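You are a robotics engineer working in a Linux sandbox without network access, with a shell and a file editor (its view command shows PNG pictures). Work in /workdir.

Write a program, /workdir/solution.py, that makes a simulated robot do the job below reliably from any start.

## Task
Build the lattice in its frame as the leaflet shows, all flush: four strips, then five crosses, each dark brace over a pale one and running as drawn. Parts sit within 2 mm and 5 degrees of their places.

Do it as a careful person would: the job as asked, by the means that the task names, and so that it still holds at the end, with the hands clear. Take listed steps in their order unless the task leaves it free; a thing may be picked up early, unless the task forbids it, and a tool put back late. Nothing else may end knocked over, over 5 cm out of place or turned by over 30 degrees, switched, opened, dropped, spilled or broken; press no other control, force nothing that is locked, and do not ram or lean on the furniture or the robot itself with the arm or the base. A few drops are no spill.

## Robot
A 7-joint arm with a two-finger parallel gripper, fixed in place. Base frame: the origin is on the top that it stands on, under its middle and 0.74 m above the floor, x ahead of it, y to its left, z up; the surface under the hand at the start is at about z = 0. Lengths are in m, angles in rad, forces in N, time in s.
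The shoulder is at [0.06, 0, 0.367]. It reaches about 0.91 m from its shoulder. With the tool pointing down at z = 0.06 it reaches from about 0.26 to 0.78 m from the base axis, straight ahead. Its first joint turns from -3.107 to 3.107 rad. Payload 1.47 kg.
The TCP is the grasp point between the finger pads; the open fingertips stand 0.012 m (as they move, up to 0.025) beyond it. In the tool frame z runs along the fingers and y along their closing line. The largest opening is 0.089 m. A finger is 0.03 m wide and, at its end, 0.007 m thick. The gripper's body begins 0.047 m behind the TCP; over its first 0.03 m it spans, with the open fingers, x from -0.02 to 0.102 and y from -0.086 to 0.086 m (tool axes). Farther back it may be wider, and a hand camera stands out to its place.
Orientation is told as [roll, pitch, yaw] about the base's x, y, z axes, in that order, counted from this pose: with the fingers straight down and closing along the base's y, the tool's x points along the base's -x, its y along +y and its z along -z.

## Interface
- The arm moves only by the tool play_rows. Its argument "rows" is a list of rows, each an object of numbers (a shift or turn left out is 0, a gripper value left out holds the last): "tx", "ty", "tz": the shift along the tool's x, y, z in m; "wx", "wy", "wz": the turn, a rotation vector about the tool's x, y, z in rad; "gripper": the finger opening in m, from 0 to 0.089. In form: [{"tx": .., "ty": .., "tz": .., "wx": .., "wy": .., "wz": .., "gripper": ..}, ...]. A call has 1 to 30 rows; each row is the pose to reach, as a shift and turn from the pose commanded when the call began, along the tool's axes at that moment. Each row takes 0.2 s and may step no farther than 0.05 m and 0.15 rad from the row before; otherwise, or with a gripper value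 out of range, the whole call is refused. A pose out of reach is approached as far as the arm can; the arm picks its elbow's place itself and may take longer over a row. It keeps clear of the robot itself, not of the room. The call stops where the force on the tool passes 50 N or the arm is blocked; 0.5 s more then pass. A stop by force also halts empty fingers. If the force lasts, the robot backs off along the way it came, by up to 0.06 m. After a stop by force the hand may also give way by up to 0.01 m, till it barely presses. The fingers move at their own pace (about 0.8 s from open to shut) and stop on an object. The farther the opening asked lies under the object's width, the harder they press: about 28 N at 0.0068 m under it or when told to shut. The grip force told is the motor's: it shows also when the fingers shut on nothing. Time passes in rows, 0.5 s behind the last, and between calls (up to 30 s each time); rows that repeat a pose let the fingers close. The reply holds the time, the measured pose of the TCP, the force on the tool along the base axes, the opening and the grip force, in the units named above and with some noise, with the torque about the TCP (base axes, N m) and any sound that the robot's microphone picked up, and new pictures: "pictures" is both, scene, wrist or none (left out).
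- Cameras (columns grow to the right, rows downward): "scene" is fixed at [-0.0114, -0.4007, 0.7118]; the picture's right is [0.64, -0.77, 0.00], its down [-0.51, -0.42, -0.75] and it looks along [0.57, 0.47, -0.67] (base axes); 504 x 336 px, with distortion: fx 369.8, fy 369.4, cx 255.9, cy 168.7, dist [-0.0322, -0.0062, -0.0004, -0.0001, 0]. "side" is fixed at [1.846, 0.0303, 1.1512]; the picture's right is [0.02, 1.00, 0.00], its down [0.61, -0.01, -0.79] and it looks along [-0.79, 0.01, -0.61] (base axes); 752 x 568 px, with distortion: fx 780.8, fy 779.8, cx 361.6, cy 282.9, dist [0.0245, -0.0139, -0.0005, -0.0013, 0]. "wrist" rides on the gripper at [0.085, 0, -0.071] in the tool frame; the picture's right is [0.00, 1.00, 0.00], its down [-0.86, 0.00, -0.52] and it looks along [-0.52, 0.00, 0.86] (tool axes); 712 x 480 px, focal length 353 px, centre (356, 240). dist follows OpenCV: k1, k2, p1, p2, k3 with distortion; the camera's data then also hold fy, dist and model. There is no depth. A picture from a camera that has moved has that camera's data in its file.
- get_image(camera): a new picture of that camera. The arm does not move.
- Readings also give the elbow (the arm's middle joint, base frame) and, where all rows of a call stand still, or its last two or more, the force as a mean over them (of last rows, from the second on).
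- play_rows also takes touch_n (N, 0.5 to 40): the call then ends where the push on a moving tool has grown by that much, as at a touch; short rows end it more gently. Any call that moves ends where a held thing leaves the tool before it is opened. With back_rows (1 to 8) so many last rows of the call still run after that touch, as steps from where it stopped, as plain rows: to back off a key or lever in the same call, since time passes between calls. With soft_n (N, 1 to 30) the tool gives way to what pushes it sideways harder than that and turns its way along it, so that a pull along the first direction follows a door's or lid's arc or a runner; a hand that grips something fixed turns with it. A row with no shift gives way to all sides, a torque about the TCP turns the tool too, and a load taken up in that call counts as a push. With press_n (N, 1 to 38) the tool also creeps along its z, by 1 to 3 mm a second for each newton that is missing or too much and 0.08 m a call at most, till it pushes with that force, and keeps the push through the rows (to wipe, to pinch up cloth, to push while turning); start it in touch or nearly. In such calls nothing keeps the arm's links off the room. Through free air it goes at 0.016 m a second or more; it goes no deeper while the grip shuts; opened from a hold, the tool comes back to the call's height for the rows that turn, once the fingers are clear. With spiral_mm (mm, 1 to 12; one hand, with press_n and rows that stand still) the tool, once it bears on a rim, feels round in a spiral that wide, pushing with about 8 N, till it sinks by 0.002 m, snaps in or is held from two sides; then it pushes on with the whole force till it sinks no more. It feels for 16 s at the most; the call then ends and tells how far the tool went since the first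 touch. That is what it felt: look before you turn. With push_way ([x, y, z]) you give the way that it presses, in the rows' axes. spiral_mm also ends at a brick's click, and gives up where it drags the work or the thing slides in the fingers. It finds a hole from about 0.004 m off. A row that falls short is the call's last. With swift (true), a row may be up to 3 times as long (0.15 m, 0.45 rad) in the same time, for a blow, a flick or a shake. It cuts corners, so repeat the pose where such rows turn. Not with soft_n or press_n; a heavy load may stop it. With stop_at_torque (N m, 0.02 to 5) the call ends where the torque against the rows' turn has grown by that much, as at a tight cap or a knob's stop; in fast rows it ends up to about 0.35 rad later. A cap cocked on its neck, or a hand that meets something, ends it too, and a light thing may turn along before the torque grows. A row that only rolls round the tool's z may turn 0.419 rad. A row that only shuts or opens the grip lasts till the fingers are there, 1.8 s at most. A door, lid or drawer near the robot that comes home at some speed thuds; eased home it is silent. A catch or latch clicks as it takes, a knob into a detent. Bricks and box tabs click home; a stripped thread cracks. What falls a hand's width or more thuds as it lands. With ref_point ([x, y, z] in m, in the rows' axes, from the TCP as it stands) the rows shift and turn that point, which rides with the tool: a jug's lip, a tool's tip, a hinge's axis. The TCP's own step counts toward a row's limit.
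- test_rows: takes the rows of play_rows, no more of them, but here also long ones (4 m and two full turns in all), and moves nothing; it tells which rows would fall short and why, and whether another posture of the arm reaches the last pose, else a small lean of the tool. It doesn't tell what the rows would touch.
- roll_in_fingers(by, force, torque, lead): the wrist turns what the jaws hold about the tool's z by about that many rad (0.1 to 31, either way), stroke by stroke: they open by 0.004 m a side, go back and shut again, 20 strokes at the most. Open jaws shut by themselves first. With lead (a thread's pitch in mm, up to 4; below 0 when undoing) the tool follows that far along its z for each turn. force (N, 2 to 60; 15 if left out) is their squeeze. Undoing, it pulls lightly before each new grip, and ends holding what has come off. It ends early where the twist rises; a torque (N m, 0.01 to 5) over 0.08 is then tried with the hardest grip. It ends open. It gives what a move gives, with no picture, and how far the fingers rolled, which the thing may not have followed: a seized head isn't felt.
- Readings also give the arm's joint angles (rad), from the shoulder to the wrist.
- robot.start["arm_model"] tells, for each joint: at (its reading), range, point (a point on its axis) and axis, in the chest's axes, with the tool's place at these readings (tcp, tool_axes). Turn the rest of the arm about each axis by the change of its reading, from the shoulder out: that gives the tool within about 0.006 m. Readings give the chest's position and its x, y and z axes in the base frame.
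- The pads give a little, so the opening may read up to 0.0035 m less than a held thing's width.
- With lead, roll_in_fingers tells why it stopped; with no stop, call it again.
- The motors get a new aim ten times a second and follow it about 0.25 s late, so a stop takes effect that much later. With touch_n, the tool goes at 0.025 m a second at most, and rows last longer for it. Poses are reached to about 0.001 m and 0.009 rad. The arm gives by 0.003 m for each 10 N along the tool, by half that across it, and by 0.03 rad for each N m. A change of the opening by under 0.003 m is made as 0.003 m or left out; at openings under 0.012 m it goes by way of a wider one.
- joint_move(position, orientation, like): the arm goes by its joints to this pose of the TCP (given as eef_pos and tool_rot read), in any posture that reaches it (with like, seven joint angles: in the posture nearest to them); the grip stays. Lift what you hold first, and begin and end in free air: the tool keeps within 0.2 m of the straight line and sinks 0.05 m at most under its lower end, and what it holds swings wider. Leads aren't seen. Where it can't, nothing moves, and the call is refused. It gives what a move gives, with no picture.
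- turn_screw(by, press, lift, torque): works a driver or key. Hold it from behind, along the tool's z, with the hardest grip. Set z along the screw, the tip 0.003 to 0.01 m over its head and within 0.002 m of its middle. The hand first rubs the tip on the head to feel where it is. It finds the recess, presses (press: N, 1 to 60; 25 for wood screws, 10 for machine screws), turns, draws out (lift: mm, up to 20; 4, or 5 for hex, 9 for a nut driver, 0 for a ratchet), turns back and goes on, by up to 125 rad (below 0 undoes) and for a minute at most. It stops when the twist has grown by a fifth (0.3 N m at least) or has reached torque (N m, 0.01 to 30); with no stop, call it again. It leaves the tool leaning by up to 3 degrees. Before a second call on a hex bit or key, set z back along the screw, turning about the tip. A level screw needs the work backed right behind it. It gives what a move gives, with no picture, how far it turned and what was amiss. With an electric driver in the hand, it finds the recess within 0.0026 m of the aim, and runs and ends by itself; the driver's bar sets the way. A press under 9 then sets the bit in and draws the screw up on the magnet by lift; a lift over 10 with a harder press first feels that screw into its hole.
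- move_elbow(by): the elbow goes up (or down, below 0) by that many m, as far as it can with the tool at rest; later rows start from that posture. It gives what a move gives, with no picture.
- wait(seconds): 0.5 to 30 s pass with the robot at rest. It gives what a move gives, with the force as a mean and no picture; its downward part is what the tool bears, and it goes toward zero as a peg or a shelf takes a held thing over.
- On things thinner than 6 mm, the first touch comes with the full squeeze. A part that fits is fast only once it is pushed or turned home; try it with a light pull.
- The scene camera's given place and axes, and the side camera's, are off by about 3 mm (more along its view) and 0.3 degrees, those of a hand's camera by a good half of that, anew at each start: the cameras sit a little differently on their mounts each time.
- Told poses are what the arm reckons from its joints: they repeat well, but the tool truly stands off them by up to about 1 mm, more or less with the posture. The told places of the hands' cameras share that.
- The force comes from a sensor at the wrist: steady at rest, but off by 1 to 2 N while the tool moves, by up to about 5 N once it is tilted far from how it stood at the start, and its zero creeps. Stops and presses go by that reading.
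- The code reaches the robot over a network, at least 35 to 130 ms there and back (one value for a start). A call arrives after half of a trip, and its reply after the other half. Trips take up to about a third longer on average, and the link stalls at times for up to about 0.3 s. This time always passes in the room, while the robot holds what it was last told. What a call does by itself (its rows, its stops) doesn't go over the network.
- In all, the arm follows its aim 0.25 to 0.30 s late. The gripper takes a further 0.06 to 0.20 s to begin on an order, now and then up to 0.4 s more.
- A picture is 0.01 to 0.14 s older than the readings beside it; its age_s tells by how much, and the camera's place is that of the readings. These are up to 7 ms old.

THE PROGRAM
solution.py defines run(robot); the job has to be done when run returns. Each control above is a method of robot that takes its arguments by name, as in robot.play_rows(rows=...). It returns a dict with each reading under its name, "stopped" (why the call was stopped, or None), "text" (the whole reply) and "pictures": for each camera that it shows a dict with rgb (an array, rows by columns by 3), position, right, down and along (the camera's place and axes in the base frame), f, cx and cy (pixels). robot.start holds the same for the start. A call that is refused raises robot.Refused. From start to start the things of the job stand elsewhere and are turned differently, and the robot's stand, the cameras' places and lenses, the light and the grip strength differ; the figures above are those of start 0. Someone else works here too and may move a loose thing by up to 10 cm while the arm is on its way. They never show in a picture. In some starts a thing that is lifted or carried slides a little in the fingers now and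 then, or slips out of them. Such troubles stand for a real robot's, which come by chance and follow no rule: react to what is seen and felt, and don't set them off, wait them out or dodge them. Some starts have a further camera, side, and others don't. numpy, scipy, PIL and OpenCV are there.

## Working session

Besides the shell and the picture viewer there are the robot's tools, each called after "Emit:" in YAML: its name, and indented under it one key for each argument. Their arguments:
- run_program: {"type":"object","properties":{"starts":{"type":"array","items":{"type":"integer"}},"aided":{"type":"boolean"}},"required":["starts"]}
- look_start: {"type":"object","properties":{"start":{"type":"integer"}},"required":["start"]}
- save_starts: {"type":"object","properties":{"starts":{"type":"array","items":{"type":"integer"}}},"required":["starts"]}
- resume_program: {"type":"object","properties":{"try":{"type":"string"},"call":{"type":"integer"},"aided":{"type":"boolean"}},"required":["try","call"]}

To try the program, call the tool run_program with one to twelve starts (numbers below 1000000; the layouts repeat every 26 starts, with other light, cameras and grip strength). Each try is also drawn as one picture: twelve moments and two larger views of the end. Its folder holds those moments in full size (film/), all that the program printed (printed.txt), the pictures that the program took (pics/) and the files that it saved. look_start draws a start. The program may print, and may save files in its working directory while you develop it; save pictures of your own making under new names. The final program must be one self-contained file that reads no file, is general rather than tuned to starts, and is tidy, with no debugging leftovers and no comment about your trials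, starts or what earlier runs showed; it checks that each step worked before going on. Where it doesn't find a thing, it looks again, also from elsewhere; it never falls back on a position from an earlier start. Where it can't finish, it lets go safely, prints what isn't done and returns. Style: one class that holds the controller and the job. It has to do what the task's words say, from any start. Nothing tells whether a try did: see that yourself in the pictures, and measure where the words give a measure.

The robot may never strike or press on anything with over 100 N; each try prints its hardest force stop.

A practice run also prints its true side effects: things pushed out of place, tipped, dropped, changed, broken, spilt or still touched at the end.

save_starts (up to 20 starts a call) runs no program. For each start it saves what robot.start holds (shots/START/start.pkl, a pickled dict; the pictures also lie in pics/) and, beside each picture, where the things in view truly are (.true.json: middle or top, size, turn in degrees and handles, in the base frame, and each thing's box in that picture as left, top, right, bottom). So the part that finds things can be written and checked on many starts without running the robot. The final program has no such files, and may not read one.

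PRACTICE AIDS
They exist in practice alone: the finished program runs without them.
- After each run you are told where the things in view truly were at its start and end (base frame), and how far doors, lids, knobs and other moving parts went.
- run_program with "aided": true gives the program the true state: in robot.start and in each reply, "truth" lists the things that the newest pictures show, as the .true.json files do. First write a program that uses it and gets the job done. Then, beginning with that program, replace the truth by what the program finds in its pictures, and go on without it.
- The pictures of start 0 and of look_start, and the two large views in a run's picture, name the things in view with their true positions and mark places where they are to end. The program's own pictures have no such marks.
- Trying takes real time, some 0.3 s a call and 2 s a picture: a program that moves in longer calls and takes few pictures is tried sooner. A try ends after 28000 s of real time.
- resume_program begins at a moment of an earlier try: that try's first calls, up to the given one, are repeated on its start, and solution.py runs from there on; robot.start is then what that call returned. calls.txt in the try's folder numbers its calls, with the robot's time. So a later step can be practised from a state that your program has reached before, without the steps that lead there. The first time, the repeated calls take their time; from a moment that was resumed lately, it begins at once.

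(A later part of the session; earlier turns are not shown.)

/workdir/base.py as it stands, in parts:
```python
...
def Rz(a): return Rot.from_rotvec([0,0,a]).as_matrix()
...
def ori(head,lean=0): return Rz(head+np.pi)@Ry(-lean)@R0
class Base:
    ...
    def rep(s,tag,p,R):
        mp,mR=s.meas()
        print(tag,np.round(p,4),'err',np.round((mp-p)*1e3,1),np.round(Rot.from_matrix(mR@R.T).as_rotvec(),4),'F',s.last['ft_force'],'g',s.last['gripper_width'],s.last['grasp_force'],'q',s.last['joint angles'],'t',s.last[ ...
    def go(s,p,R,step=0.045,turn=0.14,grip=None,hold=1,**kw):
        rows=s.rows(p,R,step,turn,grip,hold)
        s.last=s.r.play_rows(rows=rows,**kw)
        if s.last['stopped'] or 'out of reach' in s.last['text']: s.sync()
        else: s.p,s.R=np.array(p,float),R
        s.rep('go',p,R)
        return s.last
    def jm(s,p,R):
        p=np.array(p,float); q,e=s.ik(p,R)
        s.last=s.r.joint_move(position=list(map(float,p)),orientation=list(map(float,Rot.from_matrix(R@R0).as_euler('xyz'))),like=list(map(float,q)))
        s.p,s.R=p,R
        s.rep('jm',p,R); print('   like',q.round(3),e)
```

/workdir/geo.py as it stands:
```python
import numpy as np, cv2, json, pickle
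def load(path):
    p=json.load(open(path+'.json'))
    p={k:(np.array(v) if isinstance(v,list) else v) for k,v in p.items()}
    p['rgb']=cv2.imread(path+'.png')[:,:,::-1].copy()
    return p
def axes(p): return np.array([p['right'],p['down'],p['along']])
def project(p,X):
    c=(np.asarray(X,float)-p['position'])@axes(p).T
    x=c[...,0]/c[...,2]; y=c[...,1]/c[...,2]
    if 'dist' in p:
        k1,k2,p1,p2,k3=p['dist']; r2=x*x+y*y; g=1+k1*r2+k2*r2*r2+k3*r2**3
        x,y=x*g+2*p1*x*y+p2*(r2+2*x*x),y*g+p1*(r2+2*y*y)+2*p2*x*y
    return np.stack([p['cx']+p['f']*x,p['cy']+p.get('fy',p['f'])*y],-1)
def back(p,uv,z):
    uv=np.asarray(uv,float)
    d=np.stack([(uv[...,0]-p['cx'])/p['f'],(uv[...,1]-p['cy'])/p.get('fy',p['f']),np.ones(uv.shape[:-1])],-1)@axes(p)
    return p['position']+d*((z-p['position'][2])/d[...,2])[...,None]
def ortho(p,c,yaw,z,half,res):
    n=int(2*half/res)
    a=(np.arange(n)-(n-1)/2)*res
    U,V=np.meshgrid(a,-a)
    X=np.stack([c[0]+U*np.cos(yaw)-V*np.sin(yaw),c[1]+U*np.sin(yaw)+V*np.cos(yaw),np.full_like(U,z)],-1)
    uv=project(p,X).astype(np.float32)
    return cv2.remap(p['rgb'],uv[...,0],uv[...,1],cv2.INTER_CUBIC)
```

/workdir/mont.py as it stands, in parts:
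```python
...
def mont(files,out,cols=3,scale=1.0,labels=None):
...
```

View /workdir/v/a.png

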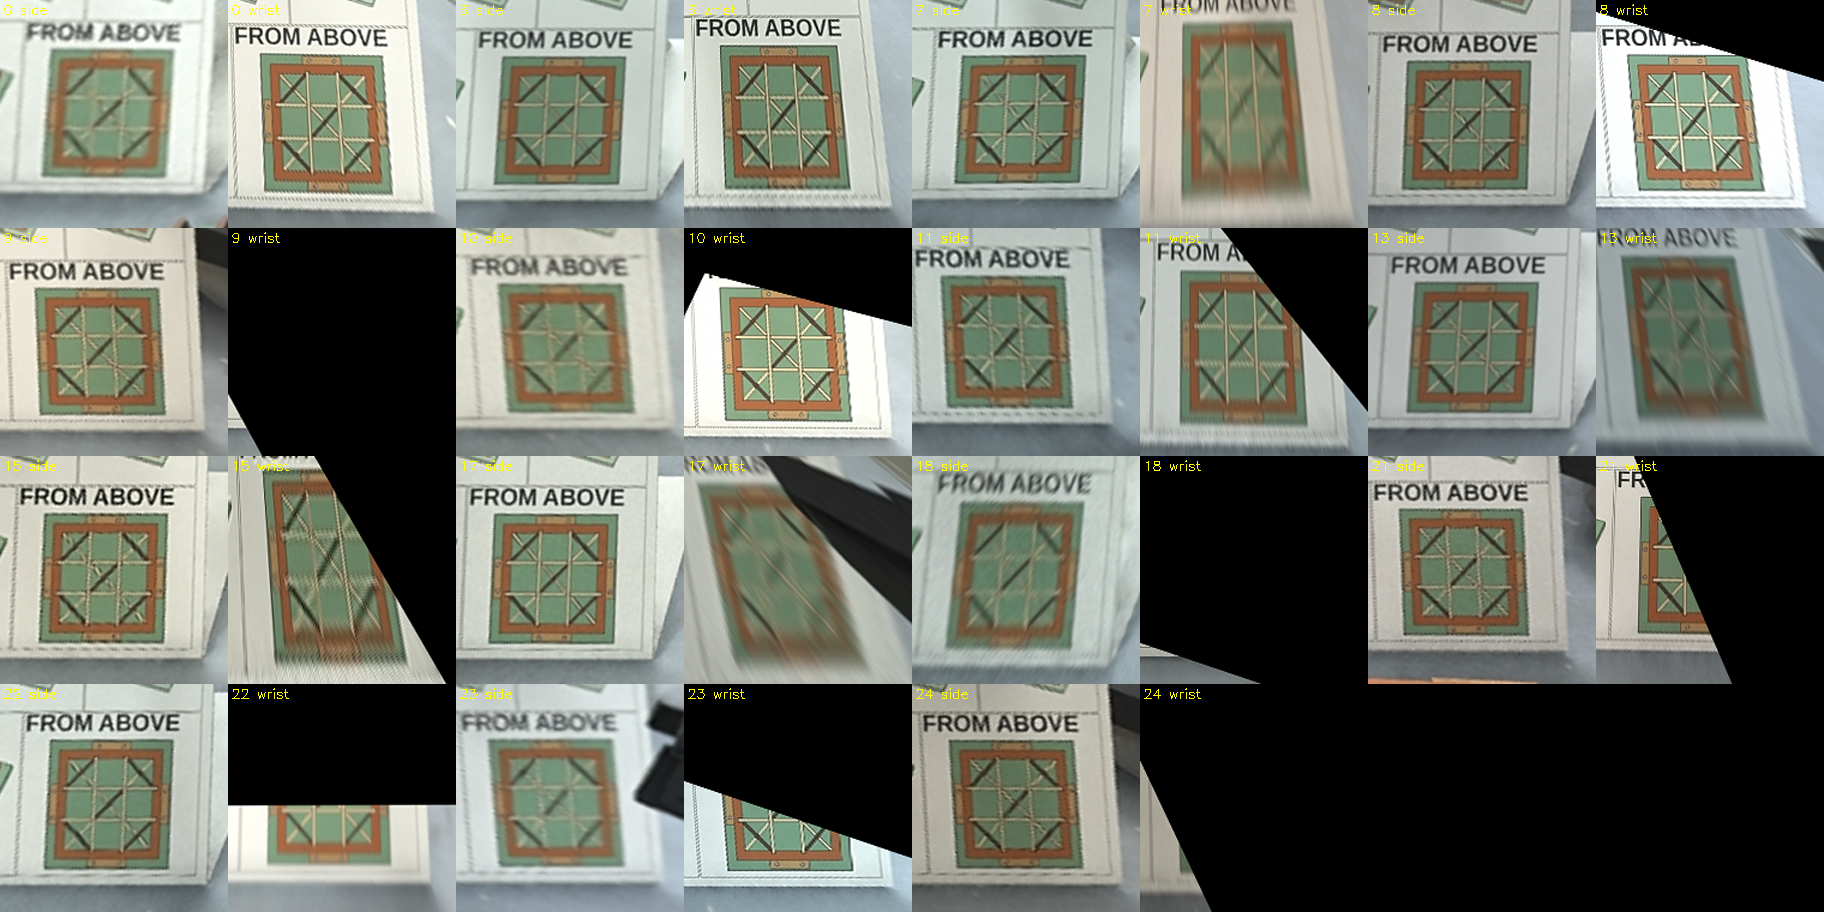

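View /workdir/v/b.png

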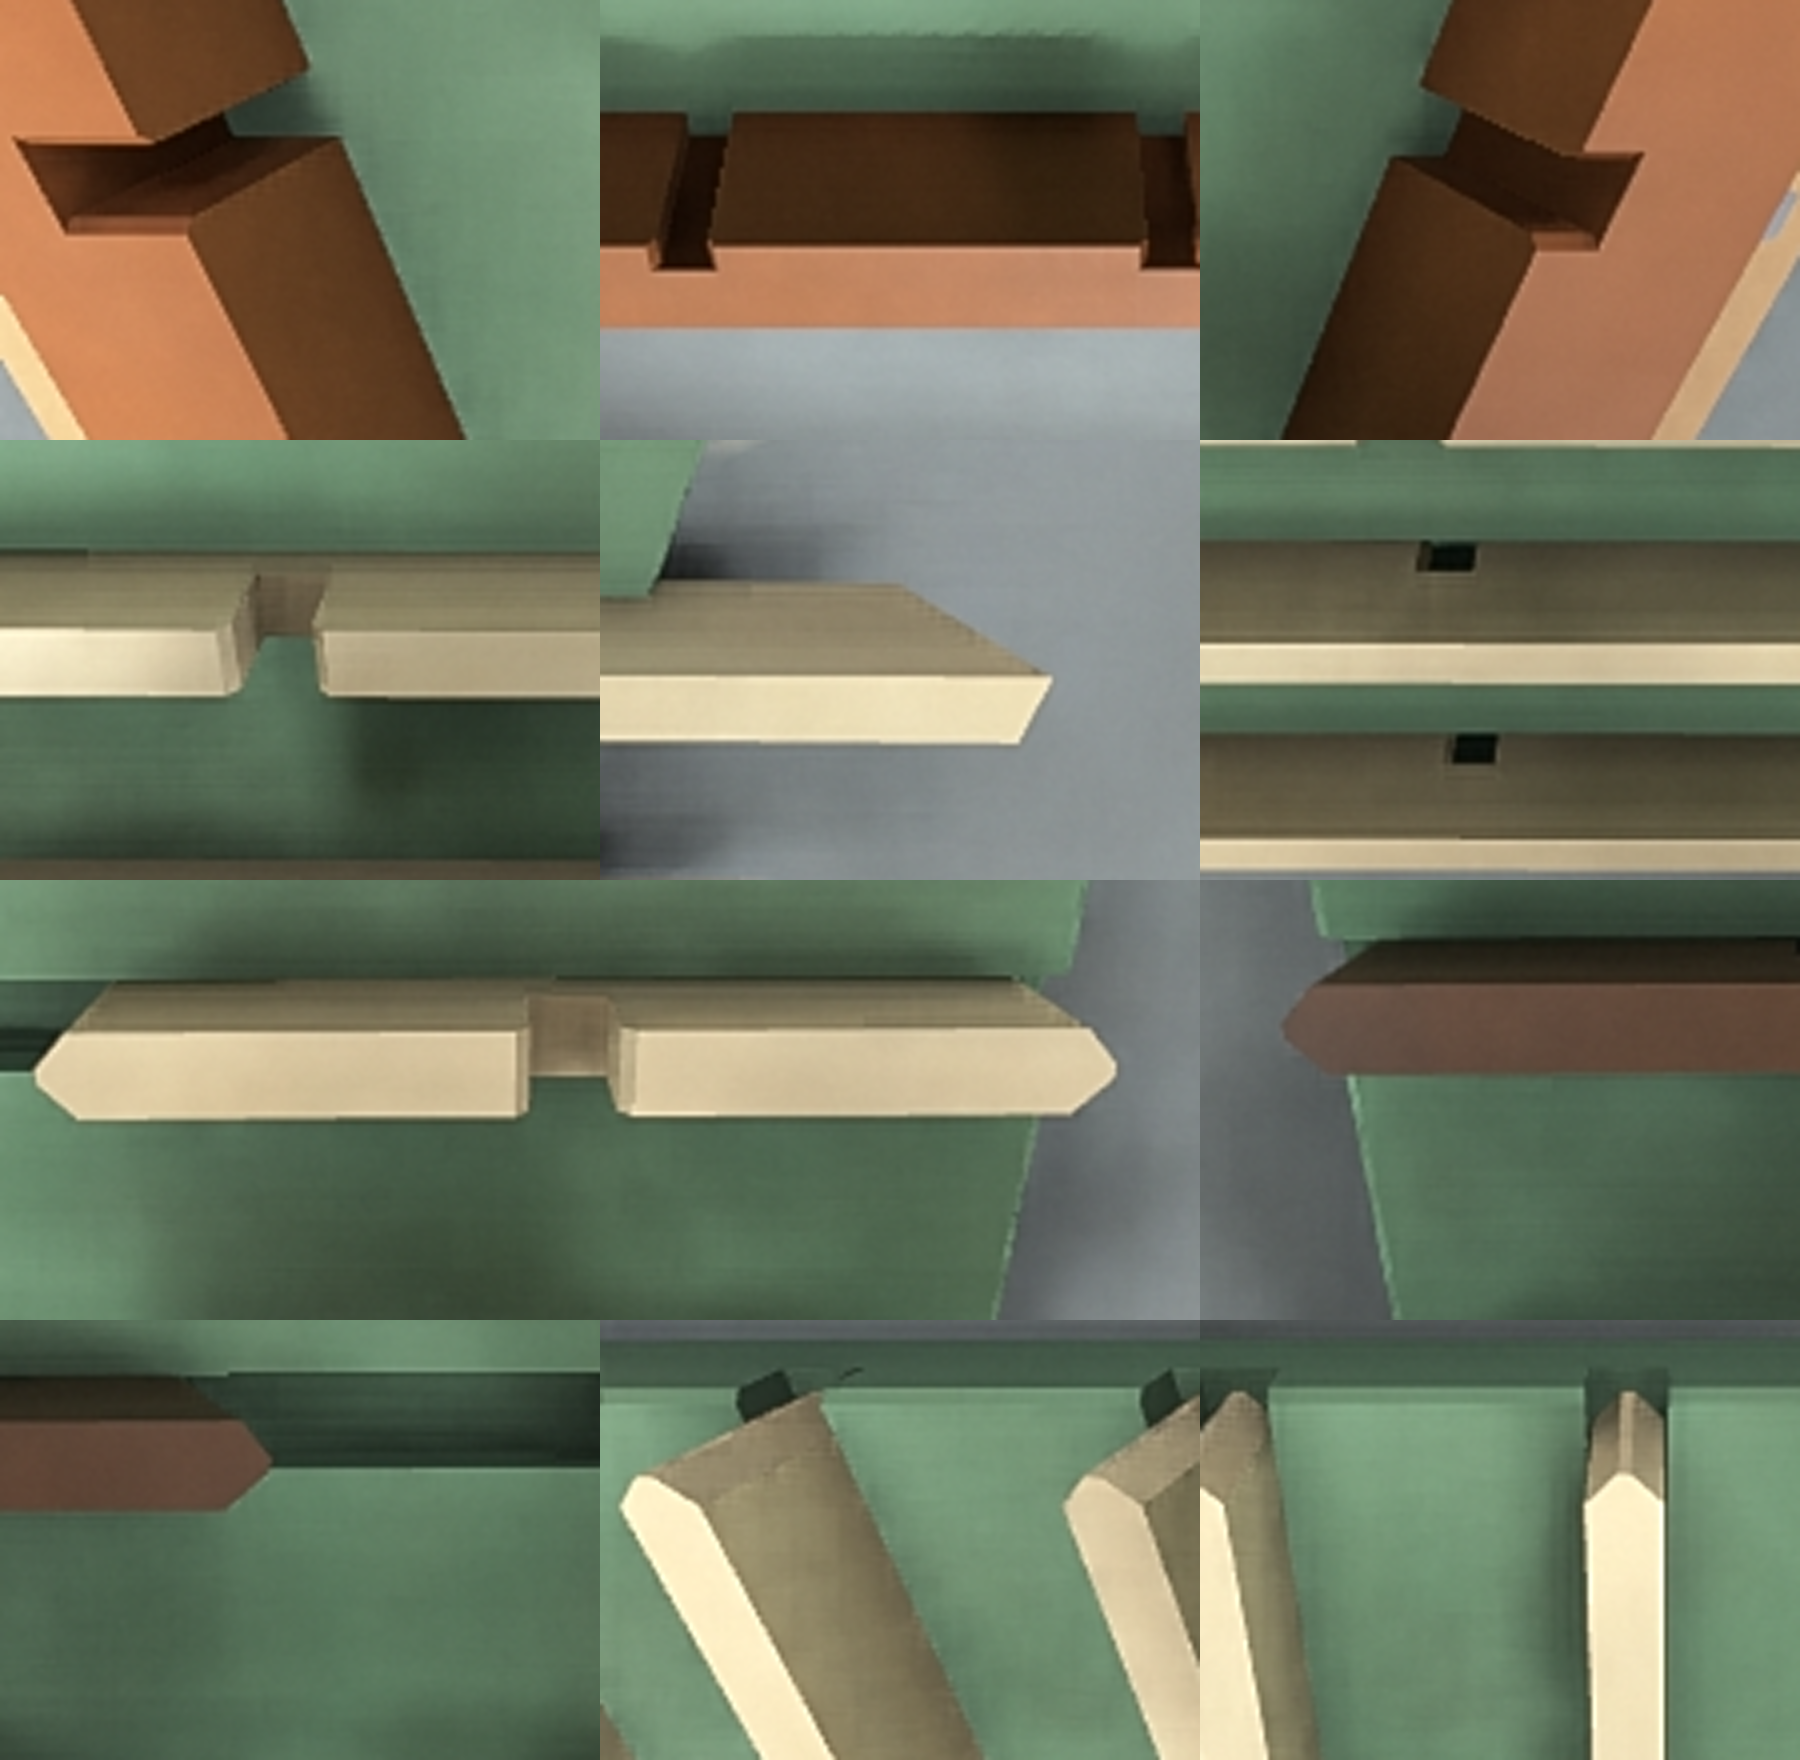

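```bash
cd /workdir; cat > meas.py <<'E'
from geo import *
from scipy.spatial.transform import Rotation as Rot
from scipy.optimize import least_squares
from scipy.ndimage import map_coordinates, gaussian_filter1d
np.set_printoptions(precision=3,suppress=True,linewidth=160)
def corr(p,h):
    q=dict(p); A=axes(p); q['position']=p['position']+h[:3]@A*1e-3
    B=Rot.from_rotvec(h[3:6]*1e-3).as_matrix().T@A
    q['right'],q['down'],q['along']=B; q['f']=p['f']*(1+h[6]*1e-3); q['cx']=p['cx']+h[7]; q['cy']=p['cy']+h[8]
    return q
def seg(a,b,n,m=0.12):
    t=np.linspace(m,1-m,n)[:,None]; a=np.array(a,float); b=np.array(b,float)
    return np.c_[a+t*(b-a),np.tile((b-a)/np.linalg.norm(b-a),(n,1))]
def place(E,x,y,a):
    R=Rot.from_rotvec([0,0,a]).as_matrix()
    return np.c_[E[:,:3]@R.T+[x,y,0],E[:,3:]@R.T]*[1e-3,1e-3,1e-3,1,1,1]
def find(p,E,w):
    uv=project(p,E[:,:3]); t=project(p,E[:,:3]+E[:,3:]*1e-4)-uv; t/=np.linalg.norm(t,axis=1)[:,None]; n=np.c_[-t[:,1],t[:,0]]
    s=np.arange(-w-2,w+2.01,.25); im=p['rgb'].astype(np.float32)
    pr=0
    for k in (-1,0,1):
        G=(uv[:,None]+n[:,None]*s[None,:,None]+t[:,None]*k).astype(np.float32)
        pr=pr+cv2.remap(im,G[...,0],G[...,1],cv2.INTER_CUBIC)/3
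    g=np.linalg.norm(gaussian_filter1d(pr,2.5,axis=1,order=1),axis=2)*4
    i=g[:,8:-8].argmax(1)+8; r=np.arange(len(i)); a,b,c=g[r,i-1],g[r,i],g[r,i+1]
    d=s[i]+.25*.5*(a-c)/np.minimum(a-2*b+c,-1e-6)
    ok=(b>8)&(b>=a)&(b>=c)&(uv[:,0]>w+3)&(uv[:,0]<708-w)&(uv[:,1]>w+3)&(uv[:,1]<476-w)&(pr.sum(2).min(1)>0)
    ok&=~((uv[:,1]>290)&((uv[:,0]<222)|(uv[:,0]>478)))
    return uv+n*d[:,None],n,ok
def frame(g):
    a,b,c,w,dl,ds,zt,zb=g; out=[]
    for k in range(4):
        d=dl if k%2==0 else ds; L=[seg([b,-b,zt],[b,b,zt],30,.03)]
        for y0,y1 in((-a,-c-w/2),(-c+w/2,c-w/2),(c+w/2,a)):
            L.append(seg([a,y0,zt],[a,y1,zt],10)); L.append(seg([a,y0,zb],[a,y1,zb],6,.2))
        for s in(-1,1):
            L+= [seg([a+d,s*c-w/2,zt],[a+d,s*c+w/2,zt],3,.3)]+[seg([a,s*c+e*w/2,zt],[a+d,s*c+e*w/2,zt],3,.3) for e in(-1,1)]
        E=np.vstack(L); R=Rot.from_rotvec([0,0,k*np.pi/2]).as_matrix(); out.append(np.c_[E[:,:3]@R.T,E[:,3:]@R.T])
    return np.vstack(out)
def fit(pics,model,x0,sig,ws):
    x=x0.copy()
    for w in ws:
        M=[find(corr(p,x[:9]),model(x,i),w) for i,p in enumerate(pics)]
        def res(x): return np.concatenate([(((project(corr(p,x[:9]),model(x,i)[:,:3])-m)*n).sum(1))[ok] for i,(p,(m,n,ok)) in enumerate(zip(pics,M))]+[(x-x0)/sig*.3])
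        o=least_squares(res,x,loss='cauchy',f_scale=max(.25,w/8),x_scale=sig); x=o.x
        print(w,len(o.fun),np.median(abs(o.fun)).round(3),x)
    return x
if __name__=='__main__':
    pics=[load(f'runs/005_start0/pics/{n:03d}_wrist') for n in (0,8,9,10,11,13,22)]
    x0=np.r_[np.zeros(9),483,100,45,88.5,106,30.5,8,11,6,32,12]
    sig=np.r_[2,2,2,3,3,3,.01,1,1,50,50,50,np.ones(8)*20]
    x=fit(pics,lambda x,i:place(frame(x[12:]),x[9],x[10],np.radians(x[11])),x0,sig,[10,8,6,4,3,2,2])
    np.save('v/x.npy',x)
    from mont import mont
    ims=[]
    for p in pics[1:5]:
        im=p['rgb'][:,:,::-1].copy()
        for u in project(corr(p,x[:9]),place(frame(x[12:]),x[9],x[10],np.radians(x[11]))[:,:3]): cv2.circle(im,tuple(np.round(u).astype(int)),1,(255,0,0),-1)
        ims.append(im)
    mont(ims,'v/a.png',2)
E
python3 meas.py
```

```text
10 1096 1.266 [ -9.703  -1.984   3.145 -16.007   1.955   3.112   0.001 -10.138   4.251 489.424 100.581  44.95   89.895 108.23   30.537   6.608  10.212   4.924  27.974
   8.04 ]
8 1054 0.6 [ -9.799  -1.573   2.661 -25.077   2.269   5.987  -0.     -9.38    6.872 490.14  100.548  44.643  89.593 108.208  30.816   7.886  10.571   0.344  29.817
   9.804]
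6 999 0.491 [ -9.833  -0.752   1.695 -27.012   0.287   6.473  -0.     -9.972   7.438 490.257 100.578  44.575  89.582 108.238  30.991   7.735  10.488   0.245  31.439
  11.397]
4 939 0.359 [ -9.578  -0.49    0.846 -28.311   1.666   6.768   0.     -8.939   7.663 490.308 100.428  44.557  89.67  108.189  30.909   7.479  10.219   0.136  32.343
  12.33 ]
3 900 0.328 [ -9.379  -0.359   0.421 -28.725   1.817   6.862   0.     -8.605   7.687 490.312 100.342  44.545  89.689 108.162  30.882   7.449  10.149   0.065  32.837
  12.852]
2 819 0.237 [ -8.569  -0.009   0.419 -29.588   0.892   7.024  -0.     -8.023   8.269 490.181 100.187  44.51   89.666 108.013  30.922   7.61   10.098   0.052  33.086
  13.132]
2 810 0.23 [ -8.511   0.098   0.434 -30.136   0.739   6.899  -0.     -8.026   8.551 490.185 100.21   44.515  89.617 107.961  30.887   7.596  10.173   0.062  33.183
  13.236]
```

View /workdir/v/a.png

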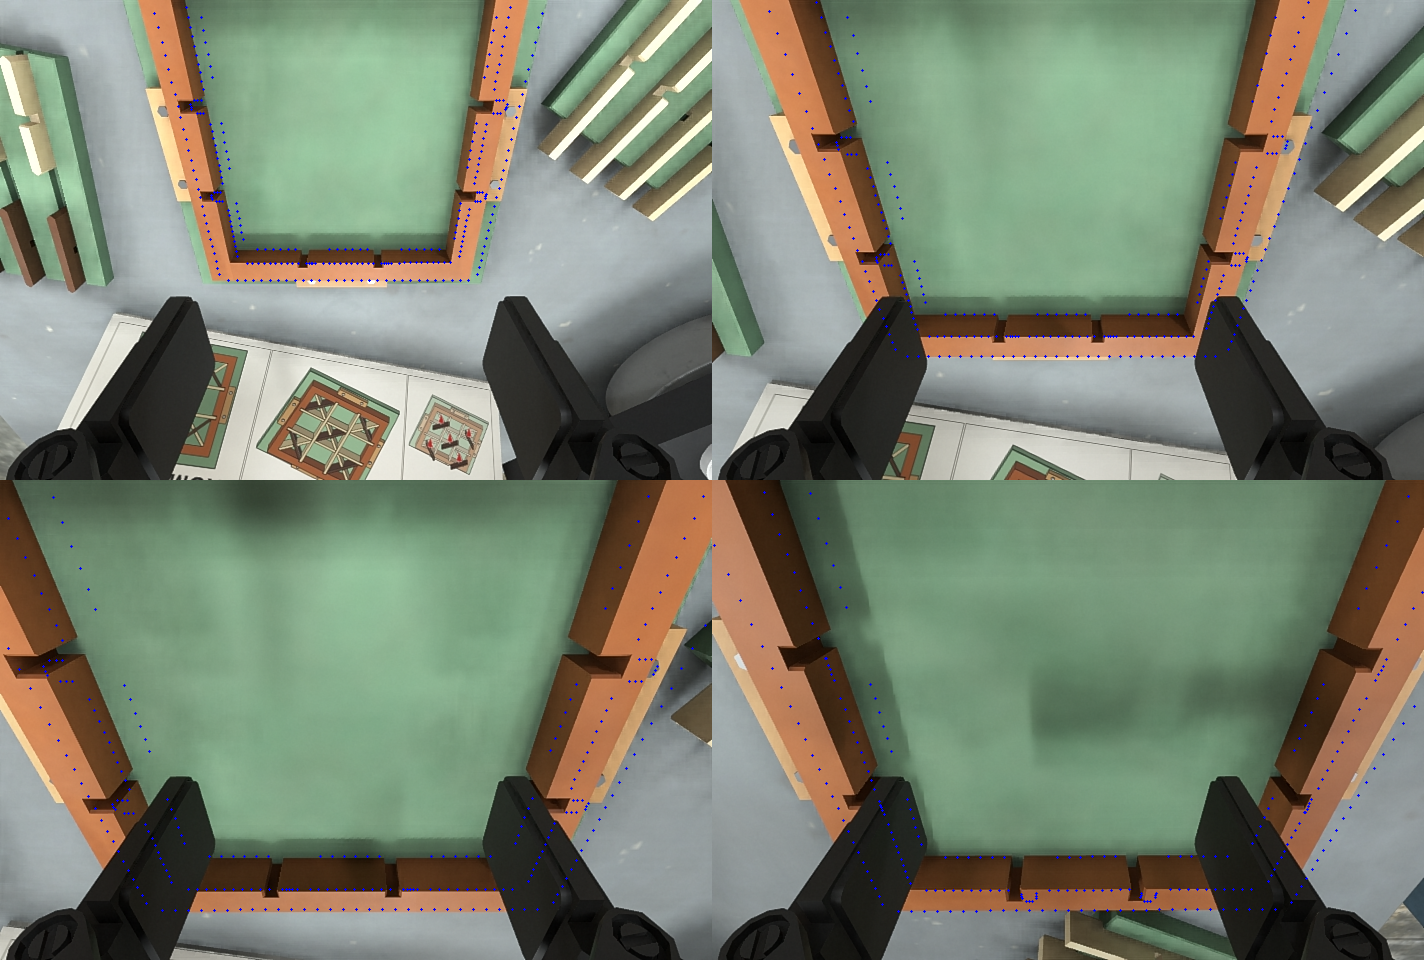

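```bash
cd /workdir; python3 -c "
from meas import *
p=load('runs/005_start0/pics/008_wrist')
print(back(p,[[230,262],[448,263],[212,280],[470,281]],.032)*1e3)
p=load('runs/005_start0/pics/011_wrist')
print(back(p,[[303,415],[426,415]],.032)*1e3)
"
sed -i 's/483,100,45,88.5,106,30.5,8,11,6,32,12/485,97.5,45,89,107,31,8,10,5,32,12/; s/sig=np.r_\[2,2,2,3,3,3,.01,1,1,50,50,50,np.ones(8)\*20\]/sig=np.r_[1,1,1,1,1,1,.01,.1,.1,50,50,50,np.ones(8)*.3]/; s/\[10,8,6,4,3,2,2\])/[12,10,8,6,4]); sig=np.r_[2,2,2,3,3,3,.01,1,1,50,50,50,np.ones(8)*20]; x=fit(pics,lambda x,i:place(frame(x[12:]),x[9],x[10],np.radians(x[11])),x,sig,[4,3,2,2])/' meas.py; python3 meas.py
```

```text
[[496.065 229.833  32.   ]
 [368.92  104.529  32.   ]
 [496.243 256.109  32.   ]
 [340.918 102.773  32.   ]]
[[401.337  58.88   32.   ]
 [445.516  14.24   32.   ]]
12 1220 2.258 [ -4.644   5.659  -1.064   5.386  -2.695 -11.491  -0.003  -8.578   3.542 487.608  99.967  45.735  90.457 108.686  31.049   7.236  11.172   0.162  31.957
  11.697]
10 1163 1.39 [ -5.111   5.175  -1.715  12.438  -0.006 -11.036  -0.001  -8.425   0.188 488.309 100.155  45.625  90.695 109.473  30.96    7.285  12.666   1.635  31.85
  11.797]
8 1131 1.055 [ -4.383   4.569  -2.01    9.805   1.155  -9.104  -0.001  -6.769   0.27  488.509  99.83   45.51   90.784 109.534  31.493   7.834  12.417   3.341  31.992
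  11.654]
6 1056 0.677 [ -3.468   4.49   -1.548   3.667   2.127  -8.844  -0.001  -5.09    2.484 488.559  99.688  45.498  90.599 109.222  31.541   7.889  12.549   3.619  32.076
  11.649]
4 980 0.521 [ -3.61    4.489  -1.732   3.879   2.404  -9.222  -0.001  -5.158   2.398 488.539  99.761  45.506  90.704 109.218  31.548   7.738  12.413   4.021  32.121
  11.632]
4 983 0.508 [ -3.73    3.598  -0.261   4.102   2.928  -9.542  -0.001  -5.115   2.383 488.544  99.764  45.516  90.701 109.218  31.53    7.64   12.409   3.451  30.352
   9.837]
3 909 0.432 [ -3.795   3.991  -0.982   3.994   3.471  -9.688  -0.001  -4.953   2.487 488.544  99.724  45.509  90.731 109.215  31.58    7.726  12.354   3.479  31.081
  10.499]
2 828 0.369 [ -3.273   4.299  -1.398   2.892   2.822  -9.585  -0.001  -4.635   2.877 488.598  99.593  45.431  90.64  109.108  31.431   7.682  12.498   3.551  31.808
  11.197]
2 833 0.339 [ -3.952   4.317  -1.465   3.916   4.327  -9.925  -0.001  -4.818   2.487 488.575  99.859  45.536  90.707 109.174  31.664   7.479  12.388   3.227  31.759
  11.155]
```

```bash
cd /workdir; sed -i 's/485,97.5,45,89/494.5,104.5,44.6,89/' meas.py; python3 meas.py
```

```text
12 1351 0.256 [  1.708   0.851   2.709  -4.116   4.232  -0.48   -0.002  -0.432  -0.006 491.729 102.009  44.906  90.013 108.074  30.87    7.687   9.908   4.815  32.107
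  12.108]
10 1414 0.221 [  1.358   0.774   2.653  -4.13    6.017  -0.726   0.001  -0.227  -0.081 491.76  102.018  44.93   89.982 108.093  30.919   7.848   9.925   4.857  32.103
  12.171]
8 1399 0.192 [  1.344   0.72    2.683  -4.189   6.027  -0.801   0.001  -0.23   -0.128 491.758 102.034  44.937  89.952 108.074  30.955   7.888   9.949   4.863  32.089
  12.172]
6 1417 0.181 [  1.349   0.692   2.735  -4.14    6.014  -0.792   0.001  -0.216  -0.179 491.753 102.038  44.939  89.932 108.063  30.969   7.924   9.963   4.87   32.054
  12.162]
4 1402 0.158 [  1.326   0.675   2.808  -3.845   6.07   -0.918   0.     -0.214  -0.31  491.745 102.059  44.95   89.912 108.053  30.969   7.93    9.974   4.877  32.005
  12.141]
4 1402 0.141 [  1.58   35.707 -54.97   -3.524   4.894   0.086  -0.     -0.359  -0.274 491.499 101.982  44.879  89.959 108.095  30.974   7.924   9.99    4.88   99.46
  79.587]
3 1408 0.129 [  1.592  37.39  -57.715  -3.517   4.999  -0.009  -0.     -0.295  -0.235 491.486 101.98   44.887  89.937 108.083  30.968   7.918   9.998   4.901 102.671
  82.825]
2 1376 0.115 [  1.627  40.398 -62.678  -3.519   5.109  -0.092   0.     -0.203  -0.196 491.468 101.967  44.892  89.923 108.067  30.965   7.917   9.998   4.921 108.458
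  88.622]
2 1376 0.116 [  1.625  40.209 -62.369  -3.499   5.106  -0.087   0.     -0.206  -0.208 491.471 101.967  44.892  89.923 108.067  30.964   7.918   9.998   4.92  108.097
  88.261]
```

```bash
cd /workdir; cat > meas2.py <<'E'
from meas import *
h=np.array([1.326,0.675,2.808,-3.6,5.3,-0.2,0,-.2,-.2])
def brace(g,notch):
    sh,tip,e,t,nw,z=g; L=[]
    for s in(-1,1):
        for u in(-1,1):
            L+=[seg([s*(nw if notch else 0),u*t,z],[s*sh,u*t,z],10),seg([s*sh,u*t,z],[s*tip,u*e,z],4,.3)]
        if notch: L+=[seg([s*nw,-t,z],[s*nw,t,z],4,.3)]
        L+=[seg([s*tip,-e,z],[s*tip,e,z],2,.45)]
    return np.vstack(L)
def fit2(pics,model,x0,sig,ws):
    x=x0.copy()
    for w in ws:
        M=[find(p,model(x,i),w) for i,p in enumerate(pics)]
        def res(x): return np.concatenate([(((project(p,model(x,i)[:,:3])-m)*n).sum(1))[ok] for i,(p,(m,n,ok)) in enumerate(zip(pics,M))]+[(x-x0)/sig*.3])
        o=least_squares(res,x,loss='cauchy',f_scale=max(.25,w/8),x_scale=sig); x=o.x
    print(len(o.fun),np.median(abs(o.fun)).round(3),x)
    return x
P=lambda n:corr(load(f'runs/005_start0/pics/{n:03d}_wrist'),h)
for n,c,notch in((20,(709,272),1),(20,(681,253),1),(19,(737,291),1),(21,(647,363),0),(19,(676,382),0),(22,(681,253),1)):
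    x0=np.r_[c,124,35.8,38.5,.4,3,4,28]
    x=fit2([P(n)],lambda x,i:place(brace(x[3:],notch),x[0],x[1],np.radians(x[2])),x0,np.r_[5,5,5,.05,.05,.05,.05,.05,.001],[6,4,3])
    x=fit2([P(n)],lambda x,i:place(brace(x[3:],notch),x[0],x[1],np.radians(x[2])),x,np.r_[5,5,5,3,3,3,3,3,.001],[2,2,1.5,1.5])
def strip(g):
    l,t,c,nw,z=g; L=[]
    for u in(-1,1):
        for a,b in((-l,-c-nw),(-c+nw,c-nw),(c+nw,l)): L+=[seg([a,u*t,z],[b,u*t,z],10)]
        for a in (l,c+nw,c-nw): L+=[seg([u*a,-t,z],[u*a,t,z],4,.3)]
    return np.vstack(L)
for c in((407,-97),(374,-105)):
    x0=np.r_[c,104,99.5,3,31,4,28]
    x=fit2([P(16)],lambda x,i:place(strip(x[3:]),x[0],x[1],np.radians(x[2])),x0,np.r_[5,5,5,.05,.05,.05,.05,.001],[6,4,3])
    x=fit2([P(16)],lambda x,i:place(strip(x[3:]),x[0],x[1],np.radians(x[2])),x,np.r_[5,5,5,3,3,3,3,.001],[2,2,1.5])
# groove, notch
p=P(20); print('groove',back(p,[[390+20/4,95+98/4],[390,95+192/4]],.014)*1e3)
p=P(22); g=back(p,[[240+85/4,150+68/4],[240+168/4,150+68/4]],.014)*1e3; g=back(p,[[240+385/4,150+68/4],[240+468/4,150+68/4]],.014)*1e3;print('groove w',np.linalg.norm(g[0]-g[1]))
p=P(20); g=back(p,[[240+528/4,95+150/4],[240+608/4,95+150/4]],.018)*1e3;print('notch w',np.linalg.norm(g[0]-g[1]))
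p=P(10); g=back(p,[[250+88/4,350+113/4],[250+133/4,350+113/4]],.012)*1e3;print('slot w',np.linalg.norm(g[0]-g[1]))
# base plate
for s in (0,8,25,22):
    p=load(f'shots/{s}/pics/000_side')
    pts={0:[[290,184],[421,186],[293,144]],8:[[291,136],[301,69],[450,143]],25:[[245,177],[443,149],[209,121]],22:[[583,312],[697,237]]}[s]
    print(s,back(p,pts,.10).round(3))
E
python3 meas2.py
```

```text
76 0.088 [709.581 271.629 124.184  35.954  38.506   0.471   3.086   4.018  28.   ]
77 0.044 [709.581 271.629 124.184  35.934  38.482   0.555   3.088   4.28   28.   ]
75 0.134 [681.489 252.452 124.257  36.244  38.416   0.415   3.079   4.352  28.   ]
75 0.081 [681.494 252.449 124.25   36.121  38.354   0.697   3.08    4.392  28.   ]
77 0.083 [738.36  290.705 124.171  35.864  38.745   0.433   3.118   4.009  28.   ]
77 0.043 [738.387 290.663 124.166  36.007  38.729   0.424   3.117   4.24   28.   ]
69 0.105 [648.125 362.782 124.222  35.798  38.286   0.418   3.03    4.     28.   ]
69 0.079 [648.125 362.782 124.224  35.713  38.259   0.538   3.033   4.     28.   ]
68 0.099 [676.464 381.812 124.215  35.834  38.579   0.431   3.057   4.     28.   ]
69 0.063 [676.467 381.813 124.215  35.901  38.592   0.438   3.05    4.     28.   ]
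77 0.065 [682.129 252.168 124.251  35.826  38.489   0.627   3.071   4.253  28.   ]
77 0.039 [682.129 252.172 124.247  35.919  38.436   0.656   3.072   4.267  28.   ]
89 0.111 [407.337 -97.34  103.801  99.487   3.064  31.25    3.939  28.   ]
92 0.097 [407.329 -97.311 103.802  99.551   3.066  31.272   3.93   28.   ]
50 0.099 [ 374.285 -105.103  103.682   99.5      3.103   30.964    3.87    28.   ]
46 0.072 [ 374.288 -105.114  103.67    99.5      3.118   30.966    3.87    28.   ]
groove [[714.913 269.806  14.   ]
 [708.11  266.66   14.   ]]
groove w 6.977310450808988
notch w 6.17379264785111
slot w 6.2004865568381815
0 [[ 0.072 -0.124  0.1  ]
 [ 0.089  0.218  0.1  ]
 [-0.149 -0.127  0.1  ]]
8 [[ 0.149 -0.129  0.1  ]
 [-0.079 -0.17   0.1  ]
 [ 0.116  0.149  0.1  ]]
25 [[ 0.115 -0.129  0.1  ]
 [ 0.139  0.211  0.1  ]
 [-0.126 -0.136  0.1  ]]
22 [[ 0.153 -0.12   0.1  ]
 [-0.1   -0.135  0.1  ]]
```

```bash
cd /workdir; cat base.py - > solution.py <<'E'
def run(robot):
    b=Base(robot); d=np.radians
    W=dict(pictures='wrist')
    b.go([0.5,0.1,0.35],ori(np.pi))
    b.jm([0.48,0.1,0.3],ori(d(-60)))
    R=ori(d(44.9)); p=np.array([0.4915,0.102,0.08])
    b.go(p,R,grip=0.018)
    def cam():
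        c=b.last['pictures']['wrist']; print('     cam',c['position'],'head',np.degrees(np.arctan2(c['right'][0],-c['right'][1])).round(3),c['right'][2],c['along'][2])
    for k in (1,2,3,4,5,6,5,4,3,2,1,0): b.go(p+[k*2e-4,0,0],R)
    for k in (1,2,3,4,5,6,5,4,3,2,1,0): b.go(p+[0,k*2e-4,0],R)
    for k in (0,1,2,3,4,3,2,1,0): b.go(p,Rz(k*0.002)@R,**W); cam()
    b.last=robot.wait(seconds=2); b.rep('wait',p,R)
    s=np.array([0.4073,-0.0973,0.043]); Rs=ori(d(103.8))
    b.go(s+[0,0,.04],Rs,**W); cam()
    b.go(s,Rs,step=.02,**W); cam()
    b.go(s,Rs,grip=0.0,hold=0,**W); cam()
    b.go(s+[0,0,.04],Rs,step=.02,**W); cam()
    t=p+Rz(d(44.9))@[0,.031,0]; t[2]=.043+.004
    b.go(t+[0,0,.036],R)
    b.go(t+[0,0,.023],R,**W); cam()
    b.go(t+[0,0,-.002],R,step=.004,touch_n=10,**W); cam()
    b.go(b.p,b.R,grip=0.016,hold=0,**W)
    b.go(b.p+[0,0,.04],b.R,**W)
    # touch the strip's top with the shut fingers
    b.go(b.p,b.R,grip=0.0,hold=0)
    b.go(b.p+[0,0,-.04],b.R,step=.003,touch_n=5,**W)
    b.go(b.p+[0,0,.04],b.R,**W)
E
```

```text
(no output)
```

Emit:
run_program:
  starts: [0]
  aided: true

```text
start 0: the program ran to its end; ended at 68 s after 49 calls; force stops 0; side effects: none; picture: runs/006_start0/film.png
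truly, at the start (base frame, m): long lattice strip middle [0.407, -0.097, 0.018], turned 104.0 degrees; long lattice strip middle [0.374, -0.105, 0.018], turned 104.0 degrees; short lattice strip middle [0.341, -0.113, 0.018], turned 104.0 degrees; short lattice strip middle [0.308, -0.122, 0.018], turned 104.0 degrees; pale brace middle [0.653, 0.234, 0.018], turned 124.0 degrees; pale brace middle [0.681, 0.253, 0.018], turned 124.0 degrees; pale brace middle [0.709, 0.272, 0.018], turned 124.0 degrees; pale brace middle [0.737, 0.291, 0.018], turned 124.0 degrees; pale brace middle [0.766, 0.311, 0.018], turned 124.0 degrees; dark brace middle [0.591, 0.325, 0.018], turned 124.0 degrees; dark brace middle [0.619, 0.344, 0.018], turned 124.0 degrees; dark brace middle [0.647, 0.363, 0.018], turned 124.0 degrees; dark brace middle [0.676, 0.382, 0.018], turned 124.0 degrees; dark brace middle [0.704, 0.402, 0.018], turned 124.0 degrees; leaflet middle [0.303, 0.364, 0.133], turned 30.0 degrees; brace rack middle [0.678, 0.318, 0.007], turned 34.0 degrees
truly, at the end (base frame, m): long lattice strip middle [0.469, 0.124, 0.022], turned 45.0 degrees; long lattice strip middle [0.374, -0.105, 0.018], turned 104.0 degrees; short lattice strip middle [0.341, -0.113, 0.018], turned 104.0 degrees; short lattice strip middle [0.308, -0.122, 0.018], turned 104.0 degrees; pale brace middle [0.653, 0.234, 0.018], turned 124.0 degrees; pale brace middle [0.681, 0.253, 0.018], turned 124.0 degrees; pale brace middle [0.709, 0.272, 0.018], turned 124.0 degrees; pale brace middle [0.737, 0.291, 0.018], turned 124.0 degrees; pale brace middle [0.766, 0.311, 0.018], turned 124.0 degrees; dark brace middle [0.591, 0.325, 0.018], turned 124.0 degrees; dark brace middle [0.619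, 0.344, 0.018], turned 124.0 degrees; dark brace middle [0.647, 0.363, 0.018], turned 124.0 degrees; dark brace middle [0.676, 0.382, 0.018], turned 124.0 degrees; dark brace middle [0.704, 0.402, 0.018], turned 124.0 degrees; strip rack middle [0.358, -0.109, 0.007], turned 14.0 degrees; leaflet middle [0.303, 0.364, 0.133], turned 30.0 degrees
.239, 0.272, -1.909] t 54.3 [("joints allow a turn about the tool's z of", [5.934, -1.745])]
     cam [ 0.3858 -0.0145  0.1531] head 103.769 0.0019 -0.8559
go [0.4696 0.124  0.083 ] err [-0.1  0.6  0.1] [-0.0014 -0.0014 -0.0001] F [-0.1, 0.0, -0.2] g 0.006 27.1 q [0.14, 0.377, 0.138, 2.398, -0.141, 0.374, -0.384] t 56.8 [("joints allow a turn about the tool's z of", [4.363, -3.316])]
go [0.4696 0.124  0.07  ] err [0.1 0.2 0.2] [-0.0014 -0.0014 -0.0001] F [-0.1, 0.2, -0.3] g 0.006 27.4 q [0.148, 0.417, 0.126, 2.389, -0.155, 0.34, -0.375] t 57.8 [("joints allow a turn about the tool's z of", [4.363, -3.316])]
     cam [0.5295 0.1847 0.1405] head 44.984 0.0019 -0.8562
go [0.4696 0.124  0.045 ] err [0.6 0.2 1.9] [-0.0014 -0.0014 -0.0001] F [-1.5, -0.4, 4.8] g 0.006 27.0 q [0.166, 0.49, 0.103, 2.374, -0.176, 0.284, -0.36] t 60.0 [("joints allow a turn about the tool's z of", [4.363, -3.316])]
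     cam [0.53   0.1841 0.1174] head 44.959 0.0018 -0.8562
go [0.4696 0.124  0.045 ] err [0.4 0.1 1.8] [-0.0014 -0.0014 -0.0001] F [-0.4, -0.1, -0.1] g 0.016 0.0 q [0.166, 0.49, 0.101, 2.374, -0.176, 0.283, -0.36] t 61.5 [('mean force', [-0.3, 0.01, 0.08]), ("joints allow a turn about the tool's z of", [4.363, -3.316])]
go [0.4696 0.124  0.085 ] err [-0.3  0.2  0.3] [-0.     -0.0028 -0.0001] F [-0.2, 0.1, -0.3] g 0.016 0.1 q [0.134, 0.368, 0.143, 2.4, -0.141, 0.379, -0.384] t 62.5 [("joints allow a turn about the tool's z of", [4.363, -3.316])]
go [0.4696 0.124  0.085 ] err [-0.3  0.2  0.1] [-0.0014 -0.0014 -0.0001] F [-0.2, 0.3, -0.2] g 0.0 22.8 q [0.134, 0.368, 0.143, 2.4, -0.141, 0.379, -0.384] t 63.8 [('mean force', [-0.12, 0.19, -0.08]), ("joints allow a turn about the tool's z of", [4.363, -3.316])]
go [0.4696 0.124  0.045 ] err [ 0.6  0.2 11.3] [-0.0014 -0.0014 -0.0001] F [-0.1, 0.2, 0.1] g 0.0 22.1 q [0.155, 0.459, 0.113, 2.381, -0.171, 0.307, -0.363] t 66.9 [('stopped', "stopped in row 12: the force on the tool changed by as much as was asked; the commanded pose now lies on the row's line, as far along as the tool got"), ("joints allow a turn about the tool's z of", [4.363, -3.316]), ('stopped in row 12', "the force on the tool changed by as much as was asked; the commanded pose now lies on the row's line, as far along as the tool got")]
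go [0.4702 0.1242 0.0963] err [-0.6 -0.3  0.8] [ 0.0014 -0.0014  0.    ] F [-0.3, 0.2, -0.2] g 0.0 22.7 q [0.122, 0.333, 0.157, 2.403, -0.131, 0.408, -0.393] t 67.9 [("joints allow a turn about the tool's z of", [4.363, -3.316])]
```

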